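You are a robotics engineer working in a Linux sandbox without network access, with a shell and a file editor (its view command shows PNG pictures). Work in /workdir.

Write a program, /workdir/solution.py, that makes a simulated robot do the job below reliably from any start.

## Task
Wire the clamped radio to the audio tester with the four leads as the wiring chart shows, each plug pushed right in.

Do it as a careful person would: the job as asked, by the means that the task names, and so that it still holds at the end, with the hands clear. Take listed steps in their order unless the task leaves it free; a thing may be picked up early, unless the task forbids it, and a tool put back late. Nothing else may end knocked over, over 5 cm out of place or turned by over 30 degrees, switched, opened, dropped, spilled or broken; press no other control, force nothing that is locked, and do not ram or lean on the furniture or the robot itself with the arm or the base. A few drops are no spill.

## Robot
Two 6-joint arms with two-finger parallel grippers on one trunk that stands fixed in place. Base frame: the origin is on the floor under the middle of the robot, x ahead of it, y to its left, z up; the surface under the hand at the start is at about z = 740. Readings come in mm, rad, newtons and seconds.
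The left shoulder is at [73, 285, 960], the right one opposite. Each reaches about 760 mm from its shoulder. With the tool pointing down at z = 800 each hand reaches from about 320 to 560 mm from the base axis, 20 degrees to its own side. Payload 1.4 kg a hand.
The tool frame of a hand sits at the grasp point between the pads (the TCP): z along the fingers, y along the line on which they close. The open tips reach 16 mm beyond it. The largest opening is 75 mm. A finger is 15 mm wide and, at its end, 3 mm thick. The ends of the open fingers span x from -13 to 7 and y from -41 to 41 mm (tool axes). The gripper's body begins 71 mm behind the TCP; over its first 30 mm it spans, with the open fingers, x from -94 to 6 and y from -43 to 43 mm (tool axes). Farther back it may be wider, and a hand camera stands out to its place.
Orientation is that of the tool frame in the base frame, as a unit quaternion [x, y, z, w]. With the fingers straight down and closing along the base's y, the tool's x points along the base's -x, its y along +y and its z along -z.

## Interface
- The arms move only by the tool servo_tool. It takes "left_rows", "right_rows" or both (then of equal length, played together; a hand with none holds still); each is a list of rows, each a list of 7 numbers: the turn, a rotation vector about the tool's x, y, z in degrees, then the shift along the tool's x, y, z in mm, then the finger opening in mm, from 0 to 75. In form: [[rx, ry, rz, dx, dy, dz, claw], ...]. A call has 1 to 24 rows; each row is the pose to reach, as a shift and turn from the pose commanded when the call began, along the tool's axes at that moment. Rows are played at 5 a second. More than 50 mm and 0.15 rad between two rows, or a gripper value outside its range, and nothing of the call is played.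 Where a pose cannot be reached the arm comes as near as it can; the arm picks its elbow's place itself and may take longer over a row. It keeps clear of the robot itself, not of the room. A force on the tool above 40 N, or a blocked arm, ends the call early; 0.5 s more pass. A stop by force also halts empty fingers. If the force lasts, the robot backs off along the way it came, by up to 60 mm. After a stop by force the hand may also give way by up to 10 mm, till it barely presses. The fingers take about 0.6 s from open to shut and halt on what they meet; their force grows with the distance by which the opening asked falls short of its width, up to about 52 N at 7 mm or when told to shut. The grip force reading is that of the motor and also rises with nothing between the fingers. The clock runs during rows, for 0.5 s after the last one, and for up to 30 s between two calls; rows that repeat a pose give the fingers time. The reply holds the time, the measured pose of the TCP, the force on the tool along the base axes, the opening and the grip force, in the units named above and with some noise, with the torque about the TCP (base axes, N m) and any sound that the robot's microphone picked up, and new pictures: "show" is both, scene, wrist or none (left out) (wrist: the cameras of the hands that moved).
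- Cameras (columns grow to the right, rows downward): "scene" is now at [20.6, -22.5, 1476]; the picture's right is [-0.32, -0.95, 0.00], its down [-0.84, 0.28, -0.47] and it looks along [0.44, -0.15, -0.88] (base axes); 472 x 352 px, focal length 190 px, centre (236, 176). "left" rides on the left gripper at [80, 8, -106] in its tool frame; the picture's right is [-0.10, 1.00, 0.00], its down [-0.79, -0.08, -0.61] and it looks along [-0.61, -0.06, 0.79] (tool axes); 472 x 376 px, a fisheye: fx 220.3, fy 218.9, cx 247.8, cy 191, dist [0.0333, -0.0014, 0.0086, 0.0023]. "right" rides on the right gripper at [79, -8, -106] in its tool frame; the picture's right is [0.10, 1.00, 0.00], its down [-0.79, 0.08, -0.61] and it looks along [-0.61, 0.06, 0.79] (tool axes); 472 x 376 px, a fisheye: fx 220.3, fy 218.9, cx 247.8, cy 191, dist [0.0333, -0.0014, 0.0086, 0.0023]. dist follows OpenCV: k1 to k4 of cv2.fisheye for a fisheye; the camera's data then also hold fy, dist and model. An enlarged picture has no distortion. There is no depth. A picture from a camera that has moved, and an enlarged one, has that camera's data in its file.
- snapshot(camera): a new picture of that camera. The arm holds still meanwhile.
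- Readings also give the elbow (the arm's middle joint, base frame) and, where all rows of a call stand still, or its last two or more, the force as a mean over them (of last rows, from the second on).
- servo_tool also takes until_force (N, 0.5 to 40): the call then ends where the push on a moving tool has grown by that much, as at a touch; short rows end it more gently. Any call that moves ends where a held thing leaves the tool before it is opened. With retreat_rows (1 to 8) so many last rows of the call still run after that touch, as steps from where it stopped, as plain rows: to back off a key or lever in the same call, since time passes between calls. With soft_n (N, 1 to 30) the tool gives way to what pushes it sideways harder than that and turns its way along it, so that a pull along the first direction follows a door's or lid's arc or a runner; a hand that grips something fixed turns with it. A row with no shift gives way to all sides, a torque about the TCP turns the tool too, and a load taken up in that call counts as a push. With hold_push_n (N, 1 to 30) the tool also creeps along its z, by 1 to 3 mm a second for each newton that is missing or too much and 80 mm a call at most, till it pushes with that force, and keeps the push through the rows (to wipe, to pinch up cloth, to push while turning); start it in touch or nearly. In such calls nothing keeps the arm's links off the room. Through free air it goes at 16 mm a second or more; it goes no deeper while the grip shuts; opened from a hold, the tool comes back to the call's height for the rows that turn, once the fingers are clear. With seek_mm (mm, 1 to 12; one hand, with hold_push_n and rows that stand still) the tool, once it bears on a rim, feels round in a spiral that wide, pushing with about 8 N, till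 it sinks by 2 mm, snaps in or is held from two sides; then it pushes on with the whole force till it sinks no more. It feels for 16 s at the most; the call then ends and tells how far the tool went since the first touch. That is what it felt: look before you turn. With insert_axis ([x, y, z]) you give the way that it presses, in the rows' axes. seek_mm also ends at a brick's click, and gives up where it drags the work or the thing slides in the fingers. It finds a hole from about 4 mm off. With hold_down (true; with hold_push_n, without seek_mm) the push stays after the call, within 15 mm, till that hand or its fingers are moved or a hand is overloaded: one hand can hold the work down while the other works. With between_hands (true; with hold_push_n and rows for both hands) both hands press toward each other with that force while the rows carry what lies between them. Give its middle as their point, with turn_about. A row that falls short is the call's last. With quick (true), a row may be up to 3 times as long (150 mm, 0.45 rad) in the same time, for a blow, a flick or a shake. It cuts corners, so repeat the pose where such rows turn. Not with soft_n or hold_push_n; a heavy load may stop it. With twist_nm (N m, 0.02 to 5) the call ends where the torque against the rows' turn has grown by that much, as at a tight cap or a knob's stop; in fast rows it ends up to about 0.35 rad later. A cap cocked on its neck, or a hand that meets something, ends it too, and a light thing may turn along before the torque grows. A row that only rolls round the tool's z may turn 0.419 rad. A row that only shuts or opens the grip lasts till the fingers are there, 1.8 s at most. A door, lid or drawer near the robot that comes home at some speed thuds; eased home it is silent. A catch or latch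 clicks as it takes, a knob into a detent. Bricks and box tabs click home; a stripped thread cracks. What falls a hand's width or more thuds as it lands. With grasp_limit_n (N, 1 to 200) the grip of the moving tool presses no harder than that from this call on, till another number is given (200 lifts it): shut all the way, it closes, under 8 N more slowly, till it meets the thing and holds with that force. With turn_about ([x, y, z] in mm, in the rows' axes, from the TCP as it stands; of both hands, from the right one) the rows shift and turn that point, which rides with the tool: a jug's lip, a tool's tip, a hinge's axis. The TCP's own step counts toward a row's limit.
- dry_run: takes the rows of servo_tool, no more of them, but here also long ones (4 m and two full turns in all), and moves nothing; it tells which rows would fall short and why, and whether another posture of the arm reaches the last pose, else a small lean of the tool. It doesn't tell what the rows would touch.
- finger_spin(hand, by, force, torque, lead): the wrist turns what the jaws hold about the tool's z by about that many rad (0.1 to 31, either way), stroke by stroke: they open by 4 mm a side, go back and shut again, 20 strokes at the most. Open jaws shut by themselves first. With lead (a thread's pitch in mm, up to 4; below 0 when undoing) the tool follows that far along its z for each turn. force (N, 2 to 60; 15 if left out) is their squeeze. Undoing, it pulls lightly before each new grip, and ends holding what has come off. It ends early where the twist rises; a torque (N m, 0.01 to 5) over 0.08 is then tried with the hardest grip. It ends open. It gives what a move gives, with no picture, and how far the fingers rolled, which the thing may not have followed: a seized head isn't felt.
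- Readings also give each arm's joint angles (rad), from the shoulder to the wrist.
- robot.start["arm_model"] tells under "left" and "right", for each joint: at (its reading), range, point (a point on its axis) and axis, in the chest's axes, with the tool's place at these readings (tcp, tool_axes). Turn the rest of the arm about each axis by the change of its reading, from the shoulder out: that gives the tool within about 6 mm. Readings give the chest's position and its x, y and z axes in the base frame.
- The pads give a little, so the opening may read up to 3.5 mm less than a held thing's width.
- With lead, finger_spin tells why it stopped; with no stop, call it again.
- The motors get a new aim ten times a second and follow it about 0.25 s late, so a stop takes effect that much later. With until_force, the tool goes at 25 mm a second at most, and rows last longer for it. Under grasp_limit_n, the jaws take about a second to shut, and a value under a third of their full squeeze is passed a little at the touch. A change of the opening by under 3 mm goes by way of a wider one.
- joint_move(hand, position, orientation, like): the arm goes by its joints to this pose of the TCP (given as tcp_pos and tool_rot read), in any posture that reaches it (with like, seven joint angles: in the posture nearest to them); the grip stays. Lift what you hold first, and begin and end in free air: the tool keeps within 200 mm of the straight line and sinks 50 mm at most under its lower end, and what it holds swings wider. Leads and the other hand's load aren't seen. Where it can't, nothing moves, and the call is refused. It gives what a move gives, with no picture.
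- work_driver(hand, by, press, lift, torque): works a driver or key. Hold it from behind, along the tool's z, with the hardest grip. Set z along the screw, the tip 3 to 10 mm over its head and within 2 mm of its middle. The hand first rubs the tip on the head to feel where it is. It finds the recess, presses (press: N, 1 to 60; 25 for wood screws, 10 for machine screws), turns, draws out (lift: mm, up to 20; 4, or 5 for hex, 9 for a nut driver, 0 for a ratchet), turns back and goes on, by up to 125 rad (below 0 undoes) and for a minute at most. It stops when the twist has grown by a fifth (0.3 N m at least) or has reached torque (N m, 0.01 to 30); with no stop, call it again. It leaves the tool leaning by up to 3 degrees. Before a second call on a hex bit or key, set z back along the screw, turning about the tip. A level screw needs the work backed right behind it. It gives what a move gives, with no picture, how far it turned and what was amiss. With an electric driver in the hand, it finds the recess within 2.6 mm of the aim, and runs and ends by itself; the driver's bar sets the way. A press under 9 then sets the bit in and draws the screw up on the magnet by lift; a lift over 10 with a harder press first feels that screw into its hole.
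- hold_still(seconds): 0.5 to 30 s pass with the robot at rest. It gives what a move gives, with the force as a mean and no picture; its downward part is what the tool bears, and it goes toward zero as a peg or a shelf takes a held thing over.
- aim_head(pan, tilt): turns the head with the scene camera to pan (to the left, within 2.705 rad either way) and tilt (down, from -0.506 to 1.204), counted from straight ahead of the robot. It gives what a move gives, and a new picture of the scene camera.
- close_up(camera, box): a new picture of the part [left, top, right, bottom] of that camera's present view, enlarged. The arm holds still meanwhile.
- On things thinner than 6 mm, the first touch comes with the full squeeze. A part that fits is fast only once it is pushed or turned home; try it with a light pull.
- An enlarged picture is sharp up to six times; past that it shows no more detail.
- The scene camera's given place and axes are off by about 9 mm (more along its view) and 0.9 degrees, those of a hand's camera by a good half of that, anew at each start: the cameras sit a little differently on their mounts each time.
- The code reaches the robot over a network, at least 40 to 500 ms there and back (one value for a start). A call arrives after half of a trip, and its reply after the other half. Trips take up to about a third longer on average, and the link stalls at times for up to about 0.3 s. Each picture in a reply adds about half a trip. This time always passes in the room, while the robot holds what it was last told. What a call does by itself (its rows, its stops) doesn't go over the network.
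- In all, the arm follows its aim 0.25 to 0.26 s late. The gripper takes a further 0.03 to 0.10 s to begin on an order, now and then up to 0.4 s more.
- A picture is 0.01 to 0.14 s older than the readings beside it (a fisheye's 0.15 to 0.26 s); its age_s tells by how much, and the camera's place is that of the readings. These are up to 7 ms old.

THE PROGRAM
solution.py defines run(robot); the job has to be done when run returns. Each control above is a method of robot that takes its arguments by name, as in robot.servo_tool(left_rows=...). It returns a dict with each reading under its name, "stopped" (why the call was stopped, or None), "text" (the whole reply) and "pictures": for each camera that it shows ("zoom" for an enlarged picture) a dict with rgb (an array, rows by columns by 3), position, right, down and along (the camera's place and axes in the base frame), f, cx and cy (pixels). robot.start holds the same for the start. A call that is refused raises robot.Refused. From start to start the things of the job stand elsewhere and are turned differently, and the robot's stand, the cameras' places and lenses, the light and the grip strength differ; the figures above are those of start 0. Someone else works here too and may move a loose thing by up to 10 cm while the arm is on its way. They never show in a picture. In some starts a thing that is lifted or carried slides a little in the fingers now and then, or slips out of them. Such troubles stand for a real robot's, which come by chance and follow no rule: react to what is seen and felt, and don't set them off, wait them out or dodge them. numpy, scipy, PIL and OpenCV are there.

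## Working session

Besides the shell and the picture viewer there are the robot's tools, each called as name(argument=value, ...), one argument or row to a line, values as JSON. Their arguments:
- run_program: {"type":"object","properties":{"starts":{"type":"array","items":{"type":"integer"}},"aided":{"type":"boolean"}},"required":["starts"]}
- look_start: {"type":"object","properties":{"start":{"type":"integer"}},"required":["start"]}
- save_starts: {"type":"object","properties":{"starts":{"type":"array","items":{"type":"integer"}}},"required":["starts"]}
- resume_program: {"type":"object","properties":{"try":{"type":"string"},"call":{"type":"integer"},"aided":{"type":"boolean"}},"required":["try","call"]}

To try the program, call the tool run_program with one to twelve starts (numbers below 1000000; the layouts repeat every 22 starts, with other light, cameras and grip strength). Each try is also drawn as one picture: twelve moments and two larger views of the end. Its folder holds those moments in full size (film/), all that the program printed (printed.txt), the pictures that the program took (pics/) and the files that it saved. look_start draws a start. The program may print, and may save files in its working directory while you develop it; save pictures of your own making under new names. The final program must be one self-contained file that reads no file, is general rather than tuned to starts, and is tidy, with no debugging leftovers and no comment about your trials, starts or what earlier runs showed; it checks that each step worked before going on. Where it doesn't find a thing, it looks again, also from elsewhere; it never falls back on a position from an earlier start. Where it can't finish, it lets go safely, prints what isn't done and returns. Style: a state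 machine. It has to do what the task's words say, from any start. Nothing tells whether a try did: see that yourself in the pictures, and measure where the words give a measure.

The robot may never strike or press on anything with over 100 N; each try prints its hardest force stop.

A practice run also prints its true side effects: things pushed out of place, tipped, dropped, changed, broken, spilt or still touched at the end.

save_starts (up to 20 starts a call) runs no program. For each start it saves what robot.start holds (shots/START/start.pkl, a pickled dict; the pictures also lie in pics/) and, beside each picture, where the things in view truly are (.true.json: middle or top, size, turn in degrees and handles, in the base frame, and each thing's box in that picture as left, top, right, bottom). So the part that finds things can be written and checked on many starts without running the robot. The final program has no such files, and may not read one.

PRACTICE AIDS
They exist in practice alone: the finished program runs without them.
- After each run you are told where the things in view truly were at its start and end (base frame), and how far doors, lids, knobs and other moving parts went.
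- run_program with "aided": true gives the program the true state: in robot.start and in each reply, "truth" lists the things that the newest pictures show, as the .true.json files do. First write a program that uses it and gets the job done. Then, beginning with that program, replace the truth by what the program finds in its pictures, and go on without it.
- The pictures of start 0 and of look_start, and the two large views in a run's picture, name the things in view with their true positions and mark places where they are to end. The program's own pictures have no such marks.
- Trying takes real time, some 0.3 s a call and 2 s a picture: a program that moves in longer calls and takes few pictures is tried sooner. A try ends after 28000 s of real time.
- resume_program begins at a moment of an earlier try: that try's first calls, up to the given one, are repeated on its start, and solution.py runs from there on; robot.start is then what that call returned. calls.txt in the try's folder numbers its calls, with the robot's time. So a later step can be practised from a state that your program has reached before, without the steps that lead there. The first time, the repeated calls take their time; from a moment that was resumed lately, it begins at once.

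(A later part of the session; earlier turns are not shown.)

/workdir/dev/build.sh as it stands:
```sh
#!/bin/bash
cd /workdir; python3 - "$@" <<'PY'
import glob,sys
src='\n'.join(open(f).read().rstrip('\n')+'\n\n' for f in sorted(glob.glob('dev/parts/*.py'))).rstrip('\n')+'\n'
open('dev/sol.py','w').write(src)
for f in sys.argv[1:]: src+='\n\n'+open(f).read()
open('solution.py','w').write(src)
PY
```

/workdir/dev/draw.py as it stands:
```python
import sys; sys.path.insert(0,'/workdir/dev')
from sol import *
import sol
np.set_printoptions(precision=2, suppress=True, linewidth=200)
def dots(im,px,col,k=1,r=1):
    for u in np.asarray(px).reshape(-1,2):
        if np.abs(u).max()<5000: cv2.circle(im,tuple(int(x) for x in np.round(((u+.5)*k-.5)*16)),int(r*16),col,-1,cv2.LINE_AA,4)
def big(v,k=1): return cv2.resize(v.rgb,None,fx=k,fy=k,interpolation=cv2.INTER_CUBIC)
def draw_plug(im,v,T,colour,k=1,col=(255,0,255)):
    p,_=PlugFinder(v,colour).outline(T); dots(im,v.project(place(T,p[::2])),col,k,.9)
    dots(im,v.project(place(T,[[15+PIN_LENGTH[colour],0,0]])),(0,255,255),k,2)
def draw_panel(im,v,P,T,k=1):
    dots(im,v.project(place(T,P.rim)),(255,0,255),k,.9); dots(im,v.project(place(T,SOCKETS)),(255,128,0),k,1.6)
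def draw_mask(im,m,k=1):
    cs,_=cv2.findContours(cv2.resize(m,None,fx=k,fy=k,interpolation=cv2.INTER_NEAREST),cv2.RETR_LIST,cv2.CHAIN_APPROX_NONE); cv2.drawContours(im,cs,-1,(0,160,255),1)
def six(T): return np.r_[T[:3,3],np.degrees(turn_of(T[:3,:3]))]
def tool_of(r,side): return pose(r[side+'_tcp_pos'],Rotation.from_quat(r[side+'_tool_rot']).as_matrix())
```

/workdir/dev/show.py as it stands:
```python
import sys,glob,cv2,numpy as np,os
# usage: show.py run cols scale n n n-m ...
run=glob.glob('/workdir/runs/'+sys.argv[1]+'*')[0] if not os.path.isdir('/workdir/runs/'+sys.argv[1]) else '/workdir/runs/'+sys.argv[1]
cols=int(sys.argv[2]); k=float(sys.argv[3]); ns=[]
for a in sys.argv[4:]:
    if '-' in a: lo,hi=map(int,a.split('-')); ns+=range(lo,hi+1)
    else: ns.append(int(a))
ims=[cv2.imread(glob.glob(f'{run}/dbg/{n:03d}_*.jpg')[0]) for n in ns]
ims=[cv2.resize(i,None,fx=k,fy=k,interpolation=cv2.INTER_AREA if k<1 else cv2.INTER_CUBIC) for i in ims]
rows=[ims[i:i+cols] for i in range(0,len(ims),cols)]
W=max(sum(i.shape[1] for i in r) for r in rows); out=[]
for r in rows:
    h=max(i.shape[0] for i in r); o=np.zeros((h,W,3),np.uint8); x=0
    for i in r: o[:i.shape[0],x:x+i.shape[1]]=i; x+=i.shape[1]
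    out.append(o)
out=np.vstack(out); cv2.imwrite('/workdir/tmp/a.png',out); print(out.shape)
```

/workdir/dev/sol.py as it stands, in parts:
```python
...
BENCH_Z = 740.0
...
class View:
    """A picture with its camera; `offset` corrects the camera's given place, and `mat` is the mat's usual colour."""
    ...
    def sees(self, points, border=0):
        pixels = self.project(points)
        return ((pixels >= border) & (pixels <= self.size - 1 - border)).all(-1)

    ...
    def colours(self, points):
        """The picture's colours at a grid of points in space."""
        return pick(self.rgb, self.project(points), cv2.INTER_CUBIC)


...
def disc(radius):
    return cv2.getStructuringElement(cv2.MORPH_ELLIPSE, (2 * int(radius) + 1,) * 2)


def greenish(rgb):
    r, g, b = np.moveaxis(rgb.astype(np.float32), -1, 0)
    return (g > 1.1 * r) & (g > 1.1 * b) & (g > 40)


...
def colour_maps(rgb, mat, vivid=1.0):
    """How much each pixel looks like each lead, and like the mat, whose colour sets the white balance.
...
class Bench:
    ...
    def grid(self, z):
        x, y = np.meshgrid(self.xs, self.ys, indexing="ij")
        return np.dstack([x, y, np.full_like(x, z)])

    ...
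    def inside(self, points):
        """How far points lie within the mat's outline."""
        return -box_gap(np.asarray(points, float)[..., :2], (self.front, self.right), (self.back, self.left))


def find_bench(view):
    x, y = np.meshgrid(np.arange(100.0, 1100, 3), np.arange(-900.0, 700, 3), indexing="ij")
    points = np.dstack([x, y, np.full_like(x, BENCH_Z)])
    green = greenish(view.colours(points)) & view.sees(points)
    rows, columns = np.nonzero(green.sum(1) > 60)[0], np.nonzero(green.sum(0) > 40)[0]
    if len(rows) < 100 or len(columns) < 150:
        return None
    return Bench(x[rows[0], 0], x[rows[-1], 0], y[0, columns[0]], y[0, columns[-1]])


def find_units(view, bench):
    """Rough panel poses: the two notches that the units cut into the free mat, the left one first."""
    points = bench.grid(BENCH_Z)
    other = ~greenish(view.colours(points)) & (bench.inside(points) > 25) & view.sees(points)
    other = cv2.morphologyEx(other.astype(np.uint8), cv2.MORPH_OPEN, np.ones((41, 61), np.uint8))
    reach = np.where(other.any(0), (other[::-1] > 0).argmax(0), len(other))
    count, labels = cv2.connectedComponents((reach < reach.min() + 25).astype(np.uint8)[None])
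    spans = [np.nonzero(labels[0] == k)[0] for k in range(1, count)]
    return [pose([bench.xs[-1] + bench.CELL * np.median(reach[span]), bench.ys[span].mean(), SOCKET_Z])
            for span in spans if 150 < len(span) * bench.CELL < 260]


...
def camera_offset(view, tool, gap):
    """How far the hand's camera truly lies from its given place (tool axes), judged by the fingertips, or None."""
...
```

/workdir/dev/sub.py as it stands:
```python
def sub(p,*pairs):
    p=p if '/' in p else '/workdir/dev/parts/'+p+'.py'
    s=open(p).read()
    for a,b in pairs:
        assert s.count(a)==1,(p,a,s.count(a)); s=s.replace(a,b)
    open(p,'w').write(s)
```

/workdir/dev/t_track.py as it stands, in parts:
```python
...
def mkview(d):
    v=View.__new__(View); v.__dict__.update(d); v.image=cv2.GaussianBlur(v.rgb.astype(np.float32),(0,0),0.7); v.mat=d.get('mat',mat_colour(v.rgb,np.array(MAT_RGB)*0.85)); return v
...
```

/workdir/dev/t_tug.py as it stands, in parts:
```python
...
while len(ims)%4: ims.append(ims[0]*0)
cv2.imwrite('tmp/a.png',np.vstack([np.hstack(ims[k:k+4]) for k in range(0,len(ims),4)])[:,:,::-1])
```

run_program(
  starts=[80,70,91,76,77,82,72,79],
  aided=true,
)

```text
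start 80: the program ran to its end; ended at 642 s after 460 calls; force stops 0; side effects: none; picture: runs/021_start80/film.png
truly, at the start (base frame, mm): black lead middle [537.0, 188.0, 742.0]; black plug middle [681.0, 160.0, 747.0], turned -83.0 degrees; red lead middle [290.0, -167.0, 743.0]; red plug middle [271.0, 86.0, 747.0], turned 4.0 degrees; red plug middle [308.0, -419.0, 747.0], turned -175.0 degrees; yellow lead middle [319.0, -56.0, 743.0]; yellow plug middle [364.0, 155.0, 747.0], turned -13.0 degrees; yellow plug middle [268.0, -265.0, 747.0], turned 169.0 degrees; white lead middle [416.0, -22.0, 743.0]; white plug middle [414.0, 150.0, 747.0], turned 1.0 degrees; white plug middle [418.0, -194.0, 747.0], turned -179.0 degrees; wiring chart middle [703.0, -184.0, 913.0], turned -96.0 degrees
truly, at the end (base frame, mm): black lead middle [333.0, -93.0, 763.0]; black plug middle [447.0, -273.0, 786.0], turned -90.0 degrees; black plug middle [447.0, 61.0, 786.0], turned -90.0 degrees; red lead middle [341.0, -61.0, 761.0]; red plug middle [437.0, 103.0, 786.0], turned -89.0 degrees; red plug middle [437.0, -189.0, 786.0], turned -90.0 degrees; yellow lead middle [337.0, -116.0, 760.0]; yellow plug middle [439.0, -23.0, 786.0], turned -90.0 degrees; yellow plug middle [439.0, -231.0, 786.0], turned -90.0 degrees; white lead middle [356.0, -61.0, 764.0]; white plug middle [439.0, 19.0, 786.0], turned -90.0 degrees; white plug middle [439.0, -147.0, 786.0], turned -90.0 degrees
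TUG: stopped in row 2 (left hand): the held thing left the tool; the commanded pose is now the measured one
GRASP: the fingers do not get down to the plug
CARRY: the plug is not seen in the fingers
CHOOSE: stopped in row 9 (right hand): the arm was blocked; the commanded pose is now the measured one

start 70: the program ran to its end; ended at 594 s after 357 calls; force stops 4, the hardest at 46 N; side effects: none; picture: runs/021_start70/film.png
truly, at the start (base frame, mm): black lead middle [526.0, 100.0, 742.0]; black plug middle [706.0, 94.0, 747.0], turned -55.0 degrees; red lead middle [302.0, -268.0, 743.0]; red plug middle [292.0, -14.0, 747.0], turned 3.0 degrees; red plug middle [314.0, -523.0, 747.0], turned -177.0 degrees; yellow lead middle [327.0, -158.0, 743.0]; yellow plug middle [333.0, 59.0, 747.0], turned -2.0 degrees; yellow plug middle [321.0, -375.0, 747.0], turned 177.0 degrees; white lead middle [413.0, -260.0, 743.0]; white plug middle [420.0, -88.0, 747.0], turned -2.0 degrees; white plug middle [406.0, -432.0, 747.0], turned 178.0 degrees
truly, at the end (base frame, mm): black lead middle [340.0, 209.0, 736.0]; black plug middle [525.0, 158.0, 747.0], turned -85.0 degrees; black plug middle [445.0, 141.0, 747.0], turned -75.0 degrees; red lead middle [344.0, -162.0, 757.0]; red plug middle [437.0, 2.0, 786.0], turned -88.0 degrees; red plug middle [436.0, -289.0, 785.0], turned -90.0 degrees; yellow lead middle [335.0, -216.0, 760.0]; yellow plug middle [438.0, -123.0, 785.0], turned -90.0 degrees; yellow plug middle [438.0, -331.0, 786.0], turned -90.0 degrees; white lead middle [355.0, -161.0, 764.0]; white plug middle [439.0, -81.0, 786.0], turned -90.0 degrees; white plug middle [439.0, -247.0, 785.0], turned -90.0 degrees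; top tool cabinet drawer middle [557.0, 650.0, 872.0], slid to 0.0 (shut 0.0, open 375.0)
truly, parts that move: top tool cabinet drawer slides from 0 (shut) to 375 (open) mm: 0 at the start, 0 to 0 on the way, 0 at the end; second tool cabinet drawer slides from 0 (shut) to 375 (open) mm: 0 at the start, 0 to 0 on the way, 0 at the end; third tool cabinet drawer slides from 0 (shut) to 375 (open) mm: 0 at the start, 0 to 0 on the way, 0 at the end
TUG: no cable is between the fingers
TUG: no cable is between the fingers
TUG: no cable is between the fingers
TUG: no cable is between the fingers
TUG: stopped in row 2 (left hand): the held thing left the tool; the commanded pose is now the measured one
APPROACH: stopped in row 12 (left hand): the force on the tool passed its limit at 45 N (the readings are from after the stop); the commanded pose is now the measured one
TUG: stopped in row 2 (left hand): the held thing left the tool; the commanded pose is now the measured one
APPROACH: stopped in row 8 (left hand): the force on the tool passed its limit at 40 N (the readings are from after the stop); the commanded pose is now the measured one
TUG: no cable is between the fingers
APPROACH: stopped in row 11 (left hand): the force on the tool passed its limit at 45 N (the readings are from after the stop); the commanded pose is now the measured one
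APPROACH: stopped in row 11 (left hand): the force on the tool passed its limit at 46 N (the readings are from after the stop); the commanded pose is now the measured one
Not done: the black lead is not in the radio.
Not done: the black lead is not in the tester.

start 91: the program ran to its end; ended at 879 s after 522 calls; force stops 0; side effects: none; picture: runs/021_start91/film.png
truly, at the start (base frame, mm): black lead middle [527.0, 297.0, 740.0]; black plug middle [695.0, 237.0, 747.0], turned -119.0 degrees; black plug middle [666.0, 185.0, 747.0], turned -119.0 degrees; red lead middle [414.0, -85.0, 743.0]; red plug middle [397.0, 166.0, 747.0], turned 2.0 degrees; red plug middle [419.0, -335.0, 747.0], turned 176.0 degrees; yellow lead middle [412.0, -199.0, 744.0]; yellow plug middle [432.0, 15.0, 747.0], turned 2.0 degrees; yellow plug middle [395.0, -415.0, 747.0], turned 175.0 degrees; white lead middle [376.0, -115.0, 743.0]; white plug middle [379.0, 57.0, 747.0], turned -1.0 degrees; white plug middle [373.0, -287.0, 747.0], turned 179.0 degrees; top tool cabinet drawer middle [557.0, 750.0, 872.0], slid to 0.0 (shut 0.0, open 375.0)
truly, at the end (base frame, mm): black lead middle [304.0, 285.0, 741.0]; black plug middle [374.0, 203.0, 747.0], turned -84.0 degrees; black plug middle [278.0, 99.0, 747.0], turned -176.0 degrees; red lead middle [339.0, -49.0, 755.0]; red plug middle [437.0, 103.0, 785.0], turned -90.0 degrees; red plug middle [437.0, -189.0, 786.0], turned -90.0 degrees; yellow lead middle [367.0, -112.0, 774.0]; yellow plug middle [439.0, -23.0, 786.0], turned -90.0 degrees; yellow plug middle [439.0, -231.0, 786.0], turned -91.0 degrees; white lead middle [356.0, -61.0, 761.0]; white plug middle [439.0,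 19.0, 786.0], turned -90.0 degrees; white plug middle [439.0, -147.0, 785.0], turned -90.0 degrees
truly, parts that move: top tool cabinet drawer slides from 0 (shut) to 375 (open) mm: 0 at the start, 0 to 0 on the way, 0 at the end
TUG: no cable is between the fingers
TUG: stopped in row 2 (left hand): the held thing left the tool; the commanded pose is now the measured one
TUG: no cable is between the fingers
TUG: no cable is between the fingers
GRASP: the fingers do not get down to the plug
GRASP: the fingers do not get down to the plug
TUG: no cable is between the fingers
TUG: stopped in row 2 (left hand): the held thing left the tool; the commanded pose is now the measured one
TUG: stopped in row 2 (left hand): the held thing left the tool; the commanded pose is now the measured one
TUG: stopped in row 2 (left hand): the held thing left the tool; the commanded pose is now the measured one
Not done: the black lead is not in the radio.
Not done: the black lead is not in the tester.

start 76: the program ran to its end; ended at 12 s after 14 calls; force stops 0; side effects: none; picture: runs/021_start76/film.png
truly, at the start (base frame, mm): black lead middle [503.0, 85.0, 742.0]; black plug middle [681.0, 92.0, 747.0], turned -98.0 degrees; black plug middle [673.0, 33.0, 747.0], turned -97.0 degrees; red lead middle [316.0, -256.0, 743.0]; red plug middle [296.0, -2.0, 747.0], turned 4.0 degrees; red plug middle [335.0, -510.0, 747.0], turned -176.0 degrees; yellow lead middle [453.0, -193.0, 743.0]; yellow plug middle [445.0, 24.0, 747.0], turned 2.0 degrees; yellow plug middle [461.0, -410.0, 747.0], turned -179.0 degrees; white lead middle [471.0, -370.0, 743.0]; white plug middle [475.0, -198.0, 747.0], turned -2.0 degrees; white plug middle [461.0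, -541.0, 747.0], turned 175.0 degrees; top tool cabinet drawer middle [607.0, 600.0, 872.0], slid to 0.0 (shut 0.0, open 375.0); second tool cabinet drawer middle [607.0, 600.0, 779.0], slid to 0.0 (shut 0.0, open 375.0)
truly, at the end (base frame, mm): black lead middle [503.0, 85.0, 742.0]; black plug middle [681.0, 92.0, 747.0], turned -98.0 degrees; red lead middle [316.0, -256.0, 743.0]; red plug middle [296.0, -2.0, 747.0], turned 4.0 degrees; red plug middle [335.0, -510.0, 747.0], turned -176.0 degrees; yellow lead middle [453.0, -193.0, 743.0]; yellow plug middle [445.0, 24.0, 747.0], turned 2.0 degrees; yellow plug middle [461.0, -410.0, 747.0], turned -179.0 degrees; white lead middle [471.0, -370.0, 743.0]; white plug middle [475.0, -198.0, 747.0], turned -2.0 degrees; white plug middle [461.0, -541.0, 747.0], turned 175.0 degrees
truly, parts that move: top tool cabinet drawer slides from 0 (shut) to 375 (open) mm: 0 at the start, 0 to 0 on the way, 0 at the end; second tool cabinet drawer slides from 0 (shut) to 375 (open) mm: 0 at the start, 0 to 0 on the way, 0 at the end
The radio and the tester were not found.
Not done: the red lead is not in the radio.
Not done: the red lead is not in the tester.
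Not done: the yellow lead is not in the radio.
Not done: the yellow lead is not in the tester.
Not done: the white lead is not in the radio.
Not done: the white lead is not in the tester.
Not done: the black lead is not in the radio.
Not done: the black lead is not in the tester.

start 77: the program ran to its end; ended at 144 s after 147 calls; force stops 0; side effects: none; picture: runs/021_start77/film.png
truly, at the start (base frame, mm): black lead middle [562.0, 55.0, 742.0]; black plug middle [732.0, 41.0, 747.0], turned -93.0 degrees; red lead middle [355.0, -281.0, 743.0]; red plug middle [309.0, -30.0, 747.0], turned 10.0 degrees; red plug middle [400.0, -532.0, 747.0], turned -170.0 degrees; yellow lead middle [454.0, -290.0, 743.0]; yellow plug middle [464.0, -74.0, 747.0], turned -3.0 degrees; yellow plug middle [444.0, -507.0, 747.0], turned 177.0 degrees; white lead middle [418.0, -264.0, 743.0]; white plug middle [425.0, -92.0, 747.0], turned -2.0 degrees; white plug middle [411.0, -436.0, 747.0], turned 178.0 degrees; top tool cabinet drawer middle [607.0, 600.0, 872.0], slid to 0.0 (shut 0.0, open 375.0); second tool cabinet drawer middle [607.0, 600.0, 779.0], slid to 0.0 (shut 0.0, open 375.0)
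truly, at the end (base frame, mm): black lead middle [562.0, 55.0, 742.0]; black plug middle [732.0, 41.0, 747.0], turned -93.0 degrees; red lead middle [355.0, -281.0, 743.0]; red plug middle [309.0, -30.0, 747.0], turned 10.0 degrees; red plug middle [400.0, -532.0, 747.0], turned -170.0 degrees; yellow lead middle [454.0, -290.0, 743.0]; yellow plug middle [464.0, -74.0, 747.0], turned -3.0 degrees; yellow plug middle [444.0, -507.0, 747.0], turned 177.0 degrees; white lead middle [418.0, -264.0, 743.0]; white plug middle [425.0, -92.0, 747.0], turned -2.0 degrees; white plug middle [411.0, -436.0, 747.0], turned 178.0 degrees
truly, parts that move: top tool cabinet drawer slides from 0 (shut) to 375 (open) mm: 0 at the start, 0 to 0 on the way, 0 at the end; second tool cabinet drawer slides from 0 (shut) to 375 (open) mm: 0 at the start, 0 to 0 on the way, 0 at the end
LEARN: the fingertips are not seen
LEARN: the fingertips are not seen
LEARN: the fingertips are not seen
LEARN: the fingertips are not seen
LEARN: the fingertips are not seen
Not done: the red lead is not in the radio.
Not done: the red lead is not in the tester.
Not done: the yellow lead is not in the radio.
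Not done: the yellow lead is not in the tester.
Not done: the white lead is not in the radio.
Not done: the white lead is not in the tester.
Not done: the black lead is not in the radio.
Not done: the black lead is not in the tester.

start 82: the program ran to its end; ended at 600 s after 315 calls; force stops 11, the hardest at 50 N; side effects: none; picture: runs/021_start82/film.png
truly, at the start (base frame, mm): black lead middle [500.0, 170.0, 742.0]; black plug middle [676.0, 146.0, 747.0], turned -107.0 degrees; black plug middle [658.0, 89.0, 747.0], turned -107.0 degrees; red lead middle [355.0, -212.0, 743.0]; red plug middle [349.0, 33.0, 747.0], turned 22.0 degrees; red plug middle [324.0, -463.0, 747.0], turned -177.0 degrees; yellow lead middle [382.0, -253.0, 744.0]; yellow plug middle [306.0, -55.0, 747.0], turned 20.0 degrees; yellow plug middle [405.0, -459.0, 747.0], turned -174.0 degrees; white lead middle [455.0, -296.0, 743.0]; white plug middle [427.0, -127.0, 747.0], turned 9.0 degrees; white plug middle [483.0, -466.0, 747.0], turned -171.0 degrees
truly, at the end (base frame, mm): black lead middle [500.0, 170.0, 742.0]; black plug middle [676.0, 146.0, 747.0], turned -107.0 degrees; black plug middle [658.0, 89.0, 747.0], turned -107.0 degrees; red lead middle [375.0, -148.0, 758.0]; red plug middle [486.0, 3.0, 785.0], turned -90.0 degrees; red plug middle [486.0, -289.0, 785.0], turned -90.0 degrees; yellow lead middle [385.0, -222.0, 760.0]; yellow plug middle [489.0, -123.0, 786.0], turned -90.0 degrees; yellow plug middle [489.0, -331.0, 786.0], turned -90.0 degrees; white lead middle [405.0, -163.0, 763.0]; white plug middle [488.0, -81.0, 786.0], turned -90.0 degrees; white plug middle [489.0, -247.0, 785.0], turned -90.0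 degrees
truly, parts that move: top tool cabinet drawer slides from 0 (shut) to 375 (open) mm: 0 at the start, 0 to 0 on the way, 0 at the end; second tool cabinet drawer slides from 0 (shut) to 375 (open) mm: 0 at the start, 0 to 0 on the way, 0 at the end
TUG: no cable is between the fingers
TUG: stopped in row 14 (left hand): the force on the tool passed its limit at 44 N (the readings are from after the stop); the commanded pose is now the measured one
TUG: stopped in row 13 (left hand): the force on the tool passed its limit at 50 N (the readings are from after the stop); the commanded pose is now the measured one
TUG: stopped in row 14 (left hand): the force on the tool passed its limit at 42 N (the readings are from after the stop); the commanded pose is now the measured one
TUG: stopped in row 14 (left hand): the force on the tool passed its limit at 47 N (the readings are from after the stop); the commanded pose is now the measured one
TUG: stopped in row 14 (left hand): the force on the tool passed its limit at 42 N (the readings are from after the stop); the commanded pose is now the measured one
TUG: stopped in row 14 (left hand): the force on the tool passed its limit at 44 N (the readings are from after the stop); the commanded pose is now the measured one
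TUG: stopped in row 9 (left hand): the force on the tool passed its limit at 40 N (the readings are from after the stop); the commanded pose is now the measured one
TUG: stopped in row 14 (left hand): the force on the tool passed its limit at 43 N (the readings are from after the stop); the commanded pose is now the measured one
TUG: stopped in row 14 (left hand): the force on the tool passed its limit at 43 N (the readings are from after the stop); the commanded pose is now the measured one
TUG: stopped in row 11 (left hand): the force on the tool passed its limit at 40 N (the readings are from after the stop); the commanded pose is now the measured one
TUG: stopped in row 14 (left hand): the force on the tool passed its limit at 42 N (the readings are from after the stop); the commanded pose is now the measured one
Not done: the black lead is not in the radio.
Not done: the black lead is not in the tester.

start 72: the program ran to its end; ended at 565 s after 413 calls; force stops 3, the hardest at 40 N; side effects: none; picture: runs/021_start72/film.png
truly, at the start (base frame, mm): black lead middle [397.0, 163.0, 742.0]; black plug middle [549.0, 191.0, 747.0], turned -63.0 degrees; black plug middle [576.0, 138.0, 747.0], turned -63.0 degrees; red lead middle [431.0, -196.0, 743.0]; red plug middle [419.0, 59.0, 747.0], turned 3.0 degrees; red plug middle [444.0, -450.0, 747.0], turned -177.0 degrees; yellow lead middle [361.0, -264.0, 743.0]; yellow plug middle [321.0, -51.0, 747.0], turned 11.0 degrees; yellow plug middle [401.0, -478.0, 747.0], turned -169.0 degrees; white lead middle [350.0, -109.0, 743.0]; white plug middle [315.0, 60.0, 747.0], turned 12.0 degrees; white plug middle [385.0, -277.0, 747.0], turned -168.0 degrees; top tool cabinet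 drawer middle [557.0, 700.0, 872.0], slid to 0.0 (shut 0.0, open 375.0); wiring chart middle [736.0, -235.0, 913.0], turned -97.0 degrees; second tool cabinet drawer middle [557.0, 700.0, 779.0], slid to 0.0 (shut 0.0, open 375.0)
truly, at the end (base frame, mm): black lead middle [328.0, -153.0, 765.0]; black plug middle [447.0, 11.0, 786.0], turned -90.0 degrees; black plug middle [447.0, -323.0, 786.0], turned -90.0 degrees; red lead middle [324.0, -94.0, 759.0]; red plug middle [437.0, 53.0, 786.0], turned -90.0 degrees; red plug middle [437.0, -239.0, 786.0], turned -90.0 degrees; yellow lead middle [335.0, -176.0, 758.0]; yellow plug middle [439.0, -73.0, 786.0], turned -90.0 degrees; yellow plug middle [439.0, -281.0, 785.0], turned -90.0 degrees; white lead middle [391.0, -110.0, 801.0]; white plug middle [439.0, -31.0, 786.0], turned -90.0 degrees; white plug middle [439.0, -197.0, 786.0], turned -89.0 degrees
truly, parts that move: top tool cabinet drawer slides from 0 (shut) to 375 (open) mm: 0 at the start, 0 to 0 on the way, 0 at the end; second tool cabinet drawer slides from 0 (shut) to 375 (open) mm: 0 at the start, 0 to 0 on the way, 0 at the end
GRASP: stopped in row 1 (right hand): the force on the tool passed its limit at 40 N (the readings are from after the stop); the commanded pose is now the measured one
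APPROACH: stopped in row 3 (right hand): the force on the tool passed its limit at 40 N (the readings are from after the stop); the commanded pose is now the measured one
APPROACH: stopped in row 3 (right hand): the force on the tool passed its limit at 40 N (the readings are from after the stop); the commanded pose is now the measured one

start 79: the program ran to its end; ended at 11 s after 12 calls; force stops 0; side effects: none; picture: runs/021_start79/film.png
truly, at the start (base frame, mm): black lead middle [449.0, 306.0, 742.0]; black plug middle [626.0, 284.0, 747.0], turned -107.0 degrees; black plug middle [608.0, 227.0, 747.0], turned -107.0 degrees; red lead middle [314.0, -44.0, 743.0]; red plug middle [318.0, 211.0, 747.0], turned -1.0 degrees; red plug middle [309.0, -299.0, 747.0], turned 179.0 degrees; yellow lead middle [433.0, -128.0, 743.0]; yellow plug middle [385.0, 83.0, 747.0], turned 13.0 degrees; yellow plug middle [481.0, -340.0, 747.0], turned -167.0 degrees; white lead middle [455.0, -53.0, 743.0]; white plug middle [465.0, 119.0, 747.0], turned -3.0 degrees; white plug middle [445.0, -225.0, 748.0], turned 176.0 degrees
truly, at the end (base frame, mm): black lead middle [449.0, 306.0, 742.0]; black plug middle [626.0, 284.0, 747.0], turned -107.0 degrees; black plug middle [608.0, 227.0, 747.0], turned -107.0 degrees; red lead middle [314.0, -44.0, 743.0]; red plug middle [318.0, 211.0, 747.0], turned -1.0 degrees; red plug middle [309.0, -299.0, 747.0], turned 179.0 degrees; yellow lead middle [433.0, -128.0, 743.0]; yellow plug middle [385.0, 83.0, 747.0], turned 13.0 degrees; yellow plug middle [481.0, -340.0, 747.0], turned -167.0 degrees; white lead middle [455.0, -53.0, 743.0]; white plug middle [465.0, 119.0, 747.0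], turned -3.0 degrees; white plug middle [445.0, -225.0, 748.0], turned 176.0 degrees
The radio and the tester were not found.
Not done: the red lead is not in the radio.
Not done: the red lead is not in the tester.
Not done: the yellow lead is not in the radio.
Not done: the yellow lead is not in the tester.
Not done: the white lead is not in the radio.
Not done: the white lead is not in the tester.
Not done: the black lead is not in the radio.
Not done: the black lead is not in the tester.
```

```bash
cd /workdir; ls runs/021_start76/pics runs/021_start79/pics; python3 - <<'EOF'
import cv2,glob,numpy as np
ims=[]
for r in (76,79):
    for f in sorted(glob.glob(f'runs/021_start{r}/pics/*.png')):
        if 'left' in f or 'right' in f: continue
        im=cv2.imread(f); im=cv2.resize(im,(378,int(378*im.shape[0]/im.shape[1])))[:290]; im=np.pad(im,((0,290-im.shape[0]),(0,0),(0,0))); cv2.putText(im,f[9:].replace('pics/',''),(3,13),0,.45,(0,255,255),1); ims.append(im)
    ims=ims[:8] if r==76 else ims[:16]
while len(ims)%4: ims.append(ims[0]*0)
cv2.imwrite('tmp/a.png',np.vstack([np.hstack(ims[k:k+4]) for k in range(0,len(ims),4)]))
EOF
```

```text
runs/021_start76/pics:
000_left.json
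000_left.png
000_right.json
000_right.png
000_scene.json
000_scene.png
003_scene.json
003_scene.png
004_zoom.json
004_zoom.png
005_zoom.json
005_zoom.png
006_scene.json
006_scene.png
007_zoom.json
007_zoom.png
008_zoom.json
008_zoom.png
009_scene.json
009_scene.png
010_zoom.json
010_zoom.png
011_zoom.json
011_zoom.png
012_scene.json
012_scene.png
013_zoom.json
013_zoom.png
014_zoom.json
014_zoom.png

runs/021_start79/pics:
000_left.json
000_left.png
000_right.json
000_right.png
000_scene.json
000_scene.png
003_scene.json
003_scene.png
004_zoom.json
004_zoom.png
005_scene.json
005_scene.png
006_zoom.json
006_zoom.png
007_scene.json
007_scene.png
008_zoom.json
008_zoom.png
009_zoom.json
009_zoom.png
010_scene.json
010_scene.png
011_zoom.json
011_zoom.png
012_zoom.json
012_zoom.png
```

View /workdir/tmp/a.png

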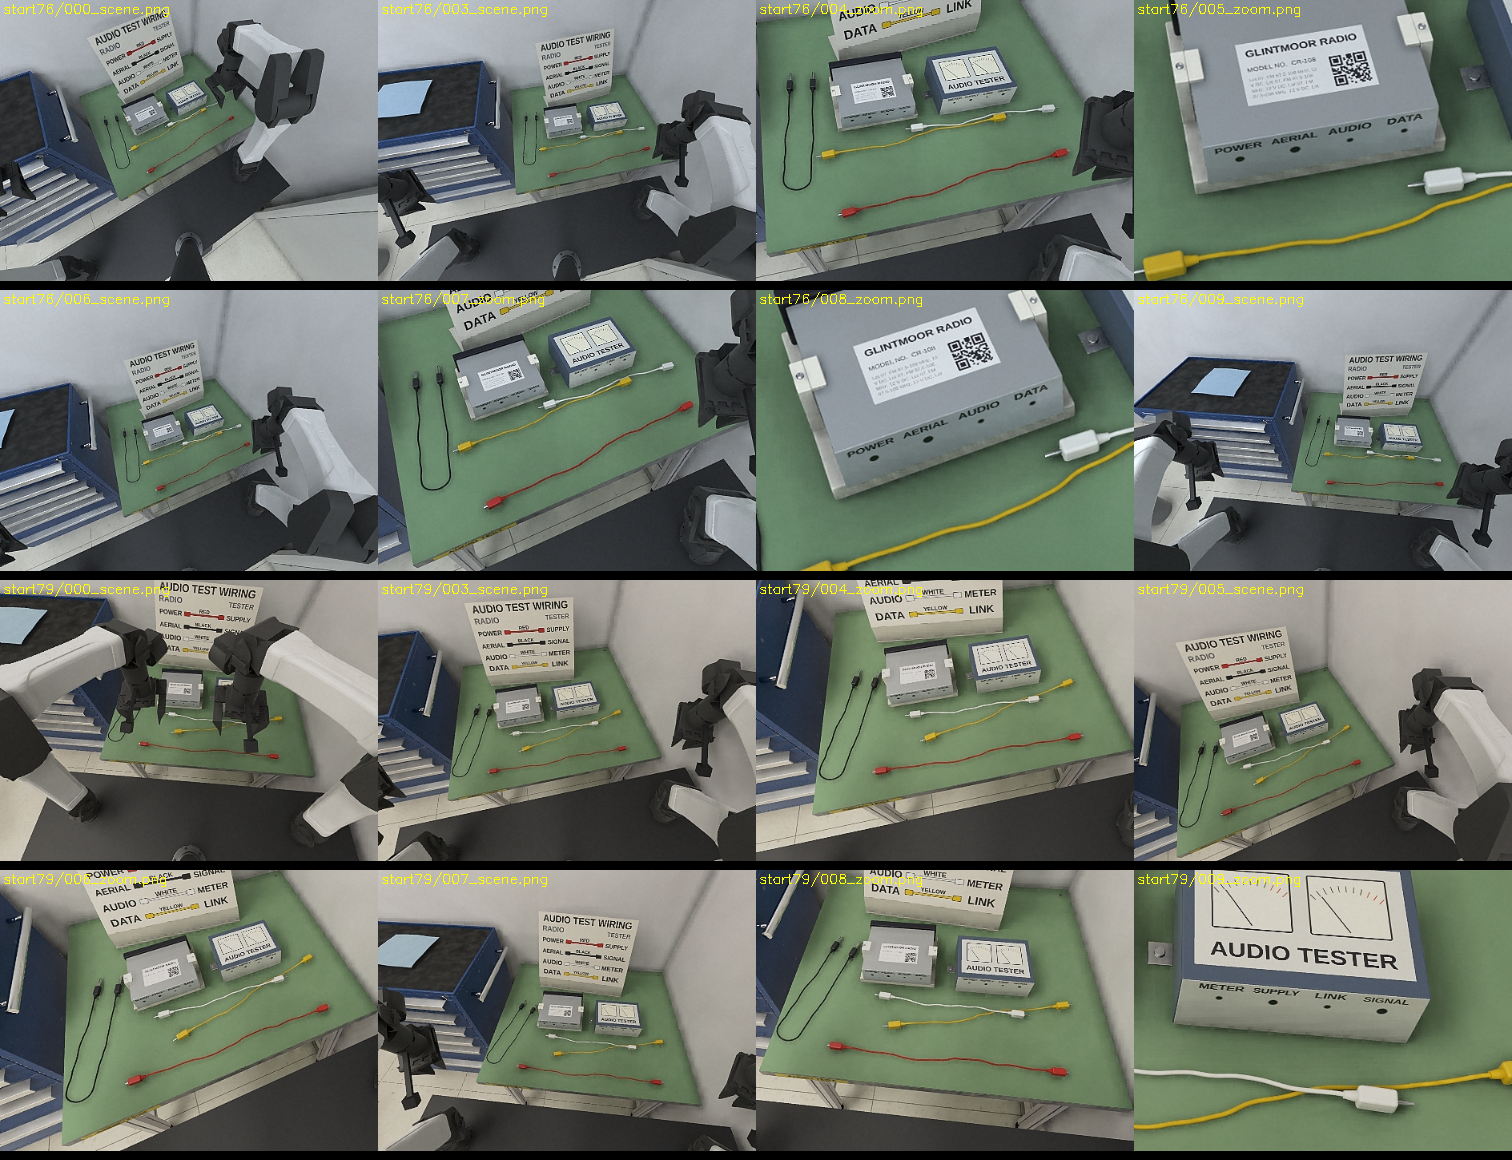

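```bash
cd /workdir; cat > dev/t_units.py <<'EOF'
import sys; sys.path.insert(0,'/workdir/dev')
from t_track import *
import json
def pic(f):
    d=json.load(open(f[:-4]+'.json')); d=dict(d); d['rgb']=cv2.imread(f)[:,:,::-1]; return d
def pairs(pat):
    for run in sorted(glob.glob('/workdir/runs/'+pat)):
        fs=sorted(glob.glob(run+'/pics/*.png'))
        for a,b in zip(fs,fs[1:]):
            if a.endswith('scene.png') and not a.endswith('000_scene.png') and b.endswith('zoom.png') and int(os.path.basename(a)[:3])<16: yield a,b
if __name__=='__main__':
    ims=[]
    for a,b in pairs(sys.argv[1]):
        s,z=View(pic(a)),View(pic(b)); bench=find_bench(s)
        if bench is None: print(a,'no bench'); continue
        U=find_units(z,bench); print(a[14:],'%.0f %.0f %.0f %.0f'%(bench.front,bench.back,bench.right,bench.left),[T[:2,3].round().tolist() for T in U])
        if len(U)!=2 or len(sys.argv)>2:
            points=bench.grid(BENCH_Z); rgb=z.colours(points); other=~greenish(rgb)&(bench.inside(points)>25)&z.sees(points)
            o=cv2.morphologyEx(other.astype(np.uint8),cv2.MORPH_OPEN,np.ones((41,61),np.uint8)); im=rgb.copy(); im[o>0,0]=255
            ims.append(cv2.resize(im,(378,280)))
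    if ims:
        while len(ims)%4: ims.append(ims[0]*0)
        cv2.imwrite('tmp/a.png',np.vstack([np.hstack(ims[k:k+4]) for k in range(0,min(16,len(ims)),4)])[:,:,::-1])
EOF
cat runs/021_start76/pics/004_zoom.json | head -c 400; echo; python3 dev/t_units.py '021*'
```

```text
{"position": [29.1, -15.4, 1482.1], "right": [-0.1999, -0.9798, 0.0], "down": [-0.8239, 0.1681, -0.5412], "along": [0.5303, -0.1082, -0.8409], "f": 449.3, "cx": 156.6, "cy": 169.3, "age_s": 0.088}
021_start70/pics/003_scene.png 184 880 -600 225 [[448.0, -63.0], [444.0, -331.0]]
021_start72/pics/003_scene.png 196 874 -525 273 [[446.0, -6.0], [446.0, -268.0]]
021_start76/pics/003_scene.png 262 979 -648 180 [[530.0, -112.0]]
021_start76/pics/006_scene.png 262 976 -654 177 [[529.0, -115.0]]
021_start76/pics/009_scene.png 265 979 -642 186 [[532.0, -107.0]]
021_start76/pics/012_scene.png 265 979 -651 180 [[532.0, -114.0]]
021_start77/pics/003_scene.png 238 916 -636 171 [[534.0, -114.0], [523.0, -378.0]]
021_start79/pics/003_scene.png 253 958 -450 498 []
021_start79/pics/005_scene.png 253 955 -450 498 []
021_start79/pics/007_scene.png 250 958 -450 378 [[511.0, -174.0]]
021_start79/pics/010_scene.png 250 955 -450 375 [[511.0, -175.0]]
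021_start80/pics/003_scene.png 205 901 -516 306 [[464.0, 26.0], [460.0, -239.0]]
021_start82/pics/003_scene.png 256 970 -588 240 [[522.0, -50.0], [517.0, -317.0]]
021_start91/pics/003_scene.png 181 850 -489 312 [[433.0, 35.0], [432.0, -224.0]]
```

View /workdir/tmp/a.png

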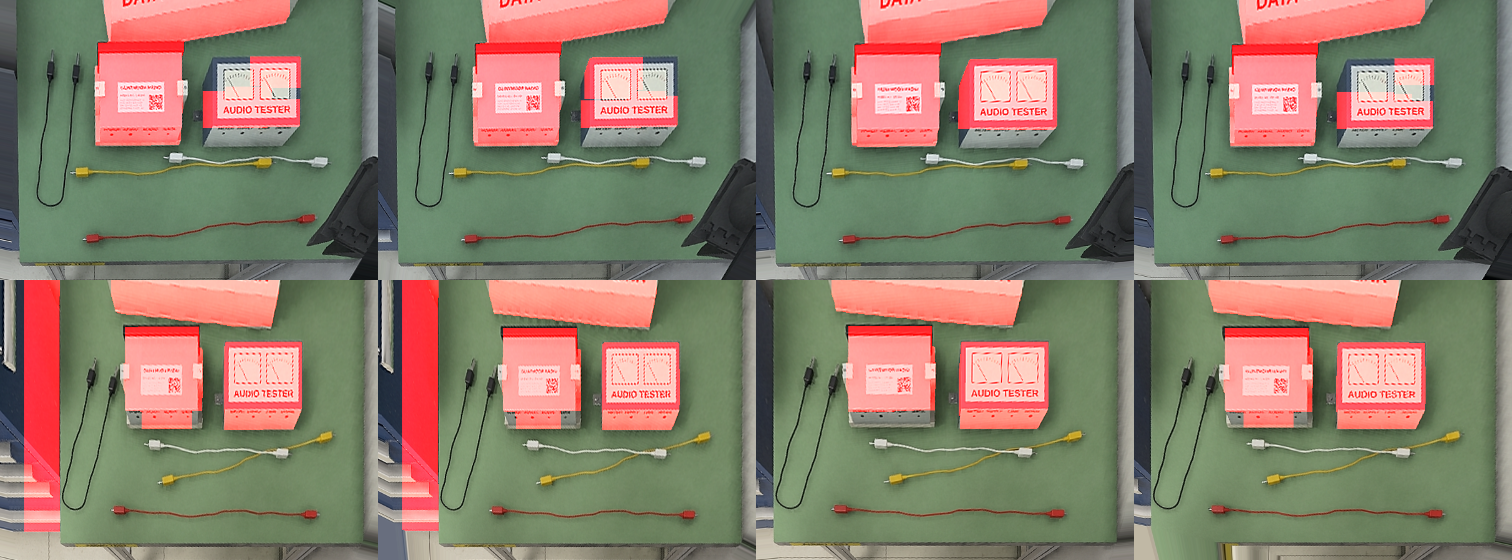

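```bash
cd /workdir; python3 dev/show.py 021_start77 4 0.8 1-4; cat > dev/t_tips.py <<'EOF'
import sys; sys.path.insert(0,'/workdir/dev')
from t_track import *
for f in sorted(glob.glob(f'/workdir/runs/{sys.argv[1]}/dbg/*_tips.pkl')):
    d=pickle.load(open(f,'rb')); v=mkview(d['view'])
    if int(os.path.basename(f)[:3])<7 or '21_start77' not in f:
        r=camera_offset(v,d['tool'],d['gap']); print(f[14:],v.mat,d['gap'],r)
EOF
python3 - <<'EOF'
s=open('/workdir/dev/draw.py').read(); print(s[:400])
EOF
python3 dev/t_tips.py '021*'
```

```text
(378, 1512, 3)
import sys; sys.path.insert(0,'/workdir/dev')
from sol import *
import sol
np.set_printoptions(precision=2, suppress=True, linewidth=200)
def dots(im,px,col,k=1,r=1):
    for u in np.asarray(px).reshape(-1,2):
        if np.abs(u).max()<5000: cv2.circle(im,tuple(int(x) for x in np.round(((u+.5)*k-.5)*16)),int(r*16),col,-1,cv2.LINE_AA,4)
def big(v,k=1): return cv2.resize(v.rgb,None,fx=k,fy=k,interp
021_start70/dbg/001_tips.pkl [114. 135. 101.] 55.2 [ 1.33  0.82 -6.75]
021_start70/dbg/067_tips.pkl [123. 147. 114.] 55.4 [2.01 0.17 5.31]
021_start72/dbg/001_tips.pkl [111. 138. 103.] 55.4 [ 8.81  5.99 -6.66]
021_start72/dbg/085_tips.pkl [122. 150. 112.] 54.8 [ 0.56 -3.48  7.02]
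021_start77/dbg/001_tips.pkl [ 92. 118.  91.] 55.6 None
021_start77/dbg/002_tips.pkl [108. 139. 107.] 55.6 None
021_start77/dbg/003_tips.pkl [105. 135. 104.] 55.6 None
021_start77/dbg/004_tips.pkl [103. 132. 102.] 55.6 None
021_start77/dbg/005_tips.pkl [110. 142. 109.] 55.6 None
021_start77/dbg/006_tips.pkl [ 99. 128.  98.] 55.6 None
021_start80/dbg/001_tips.pkl [ 90. 111.  86.] 54.9 [ 5.71 -5.3  -7.57]
021_start80/dbg/040_tips.pkl [114. 136. 105.] 54.9 [-4.92  2.25 -6.15]
021_start82/dbg/001_tips.pkl [104. 127. 100.] 54.9 [ 0.04  4.33 -3.68]
021_start82/dbg/067_tips.pkl [ 97. 123. 100.] 55.1 [6.71 3.23 2.29]
021_start91/dbg/001_tips.pkl [120. 141. 103.] 54.6 [10.71 -1.02 -5.04]
021_start91/dbg/077_tips.pkl [121. 140. 100.] 55.4 [ 1.57 -1.34 -0.17]
```

View /workdir/tmp/a.png

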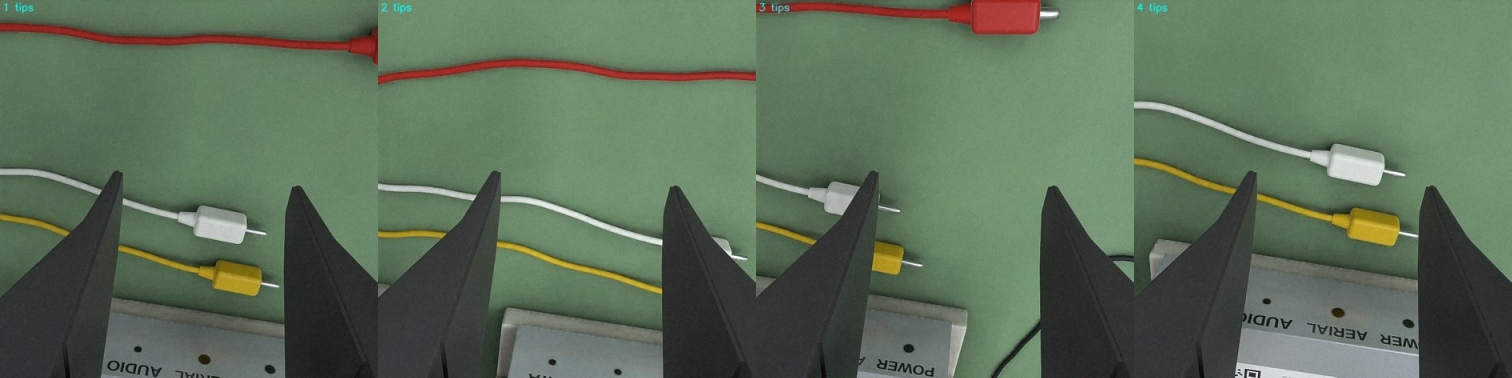

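```bash
cd /workdir; sed 's/    return offset if norm(offset) < 16.*/    return np.r_[offset, norm(np.vstack(rows) @ offset - np.concatenate(sums))]/' dev/sol.py > /tmp/sol_x.py; python3 - <<'EOF'
import sys; sys.path.insert(0,'/workdir/dev'); sys.path.insert(0,'/tmp')
from t_track import *
import sol_x
for f in sorted(glob.glob(f'/workdir/runs/0[12]*/dbg/*_tips.pkl')):
    d=pickle.load(open(f,'rb')); v=mkview(d['view'])
    if int(os.path.basename(f)[:3])<4 or '21_start77' not in f:
        r=sol_x.camera_offset(v,d['tool'],d['gap'])
        if r is None or norm(r[:3])>9 or r[3]>0.8: print(f[14:],r)
EOF
```

```text
018_start29/dbg/001_tips.pkl [0.53 5.38 8.42 0.45]
018_start34/dbg/001_tips.pkl [-13.62   5.42   9.6   12.47]
019_start45/dbg/001_tips.pkl [ 8.23 -6.24 -7.12  0.06]
019_start56/dbg/001_tips.pkl [-12.15   1.62   3.69  11.45]
019_start56/dbg/082_tips.pkl [  8.87   4.19 -27.15  14.52]
019_start56/dbg/083_tips.pkl [  9.67  -2.6  -10.72   0.11]
020_start58/dbg/001_tips.pkl [  7.1   -2.7  -11.1    0.12]
021_start72/dbg/001_tips.pkl [ 8.81  5.99 -6.66  0.09]
021_start77/dbg/001_tips.pkl [  9.94  -5.6  -12.46   0.1 ]
021_start77/dbg/002_tips.pkl [  9.58  -5.81 -12.17   0.08]
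021_start77/dbg/003_tips.pkl [  9.93  -5.4  -12.51   0.  ]
021_start80/dbg/001_tips.pkl [ 5.71 -5.3  -7.57  0.67]
021_start91/dbg/001_tips.pkl [10.71 -1.02 -5.04  0.32]
```

```bash
cd /workdir; python3 - <<'EOF'
import sys,re; sys.path.insert(0,'dev')
from sub import sub
sub('40_plug',('norm(offset) < 16','norm(offset) < 26'))
sub('30_scene',
('''def find_bench(view):
''','''def bare_mat(view, points):
    """Which points of a grid show the mat itself, rather than its mirror image in a glossy face."""
    mat = (colour_maps(view.colours(points), view.mat)["mat"] > 0.8) & view.sees(points)
    return cv2.medianBlur(mat.astype(np.uint8), 5)


def find_bench(view):
'''),
('''    green = greenish(view.colours(points)) & view.sees(points)
''','''    mat = bare_mat(view, points)
    labels = cv2.connectedComponents(cv2.morphologyEx(mat, cv2.MORPH_CLOSE, disc(4)))[1]
    green = labels == np.bincount(labels[mat > 0], minlength=2).argmax()
'''),
('''    other = ~greenish(view.colours(points)) & (bench.inside(points) > 25) & view.sees(points)
    other = cv2.morphologyEx(other.astype(np.uint8), cv2.MORPH_OPEN, np.ones((41, 61), np.uint8))
''','''    other = (1 - bare_mat(view, points)) & (bench.inside(points) > 25) & (points[..., 0] > bench.front + 150) & view.sees(points)
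    other = cv2.morphologyEx(other, cv2.MORPH_OPEN, np.ones((41, 61), np.uint8))
'''),
('reach.min() + 25','reach.min() + 40'))
s=open('dev/t_units.py').read()
s=s.replace("other=~greenish(rgb)&(bench.inside(points)>25)&z.sees(points)","other=(1-bare_mat(z,points))&(bench.inside(points)>25)&z.sees(points)")
open('dev/t_units.py','w').write(s)
EOF
bash dev/build.sh dev/hook.py; python3 dev/t_units.py '021*' x; python3 dev/t_units.py '0[01]*' | awk '{print $1,$2,$3,$4,$5,$6,$7,$8,$9,$10}' | sed 's/.pics.//; s/_scene.png//' | grep -v "^00[2-6]" | column -c 220 | head -40; python3 dev/t_units.py '021*' x >/dev/null
```

```text
021_start70/pics/003_scene.png 184 880 -600 222 [[446.0, -63.0], [442.0, -334.0]]
021_start72/pics/003_scene.png 193 874 -525 273 [[448.0, -6.0], [446.0, -267.0]]
021_start76/pics/003_scene.png 265 976 -648 180 [[529.0, -113.0], [529.0, -384.0]]
021_start76/pics/006_scene.png 265 973 -654 174 [[529.0, -116.0], [529.0, -388.0]]
021_start76/pics/009_scene.png 265 979 -639 186 [[530.0, -108.0], [529.0, -378.0]]
021_start76/pics/012_scene.png 265 976 -651 177 [[530.0, -115.0], [530.0, -386.0]]
021_start77/pics/003_scene.png 241 913 -633 171 [[494.0, -114.0], [493.0, -378.0]]
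021_start79/pics/003_scene.png 253 958 -450 372 [[516.0, 93.0], [512.0, -176.0]]
021_start79/pics/005_scene.png 250 955 -450 372 [[514.0, 94.0], [511.0, -177.0]]
021_start79/pics/007_scene.png 250 958 -450 375 [[516.0, 93.0], [511.0, -177.0]]
021_start79/pics/010_scene.png 250 955 -450 372 [[514.0, 93.0], [511.0, -175.0]]
021_start80/pics/003_scene.png 202 901 -516 303 [[464.0, 25.0], [460.0, -241.0]]
021_start82/pics/003_scene.png 256 967 -585 240 [[522.0, -50.0], [517.0, -322.0]]
021_start91/pics/003_scene.png 181 850 -492 309 [[433.0, 36.0], [433.0, -225.0]]bash: column: command not found
```

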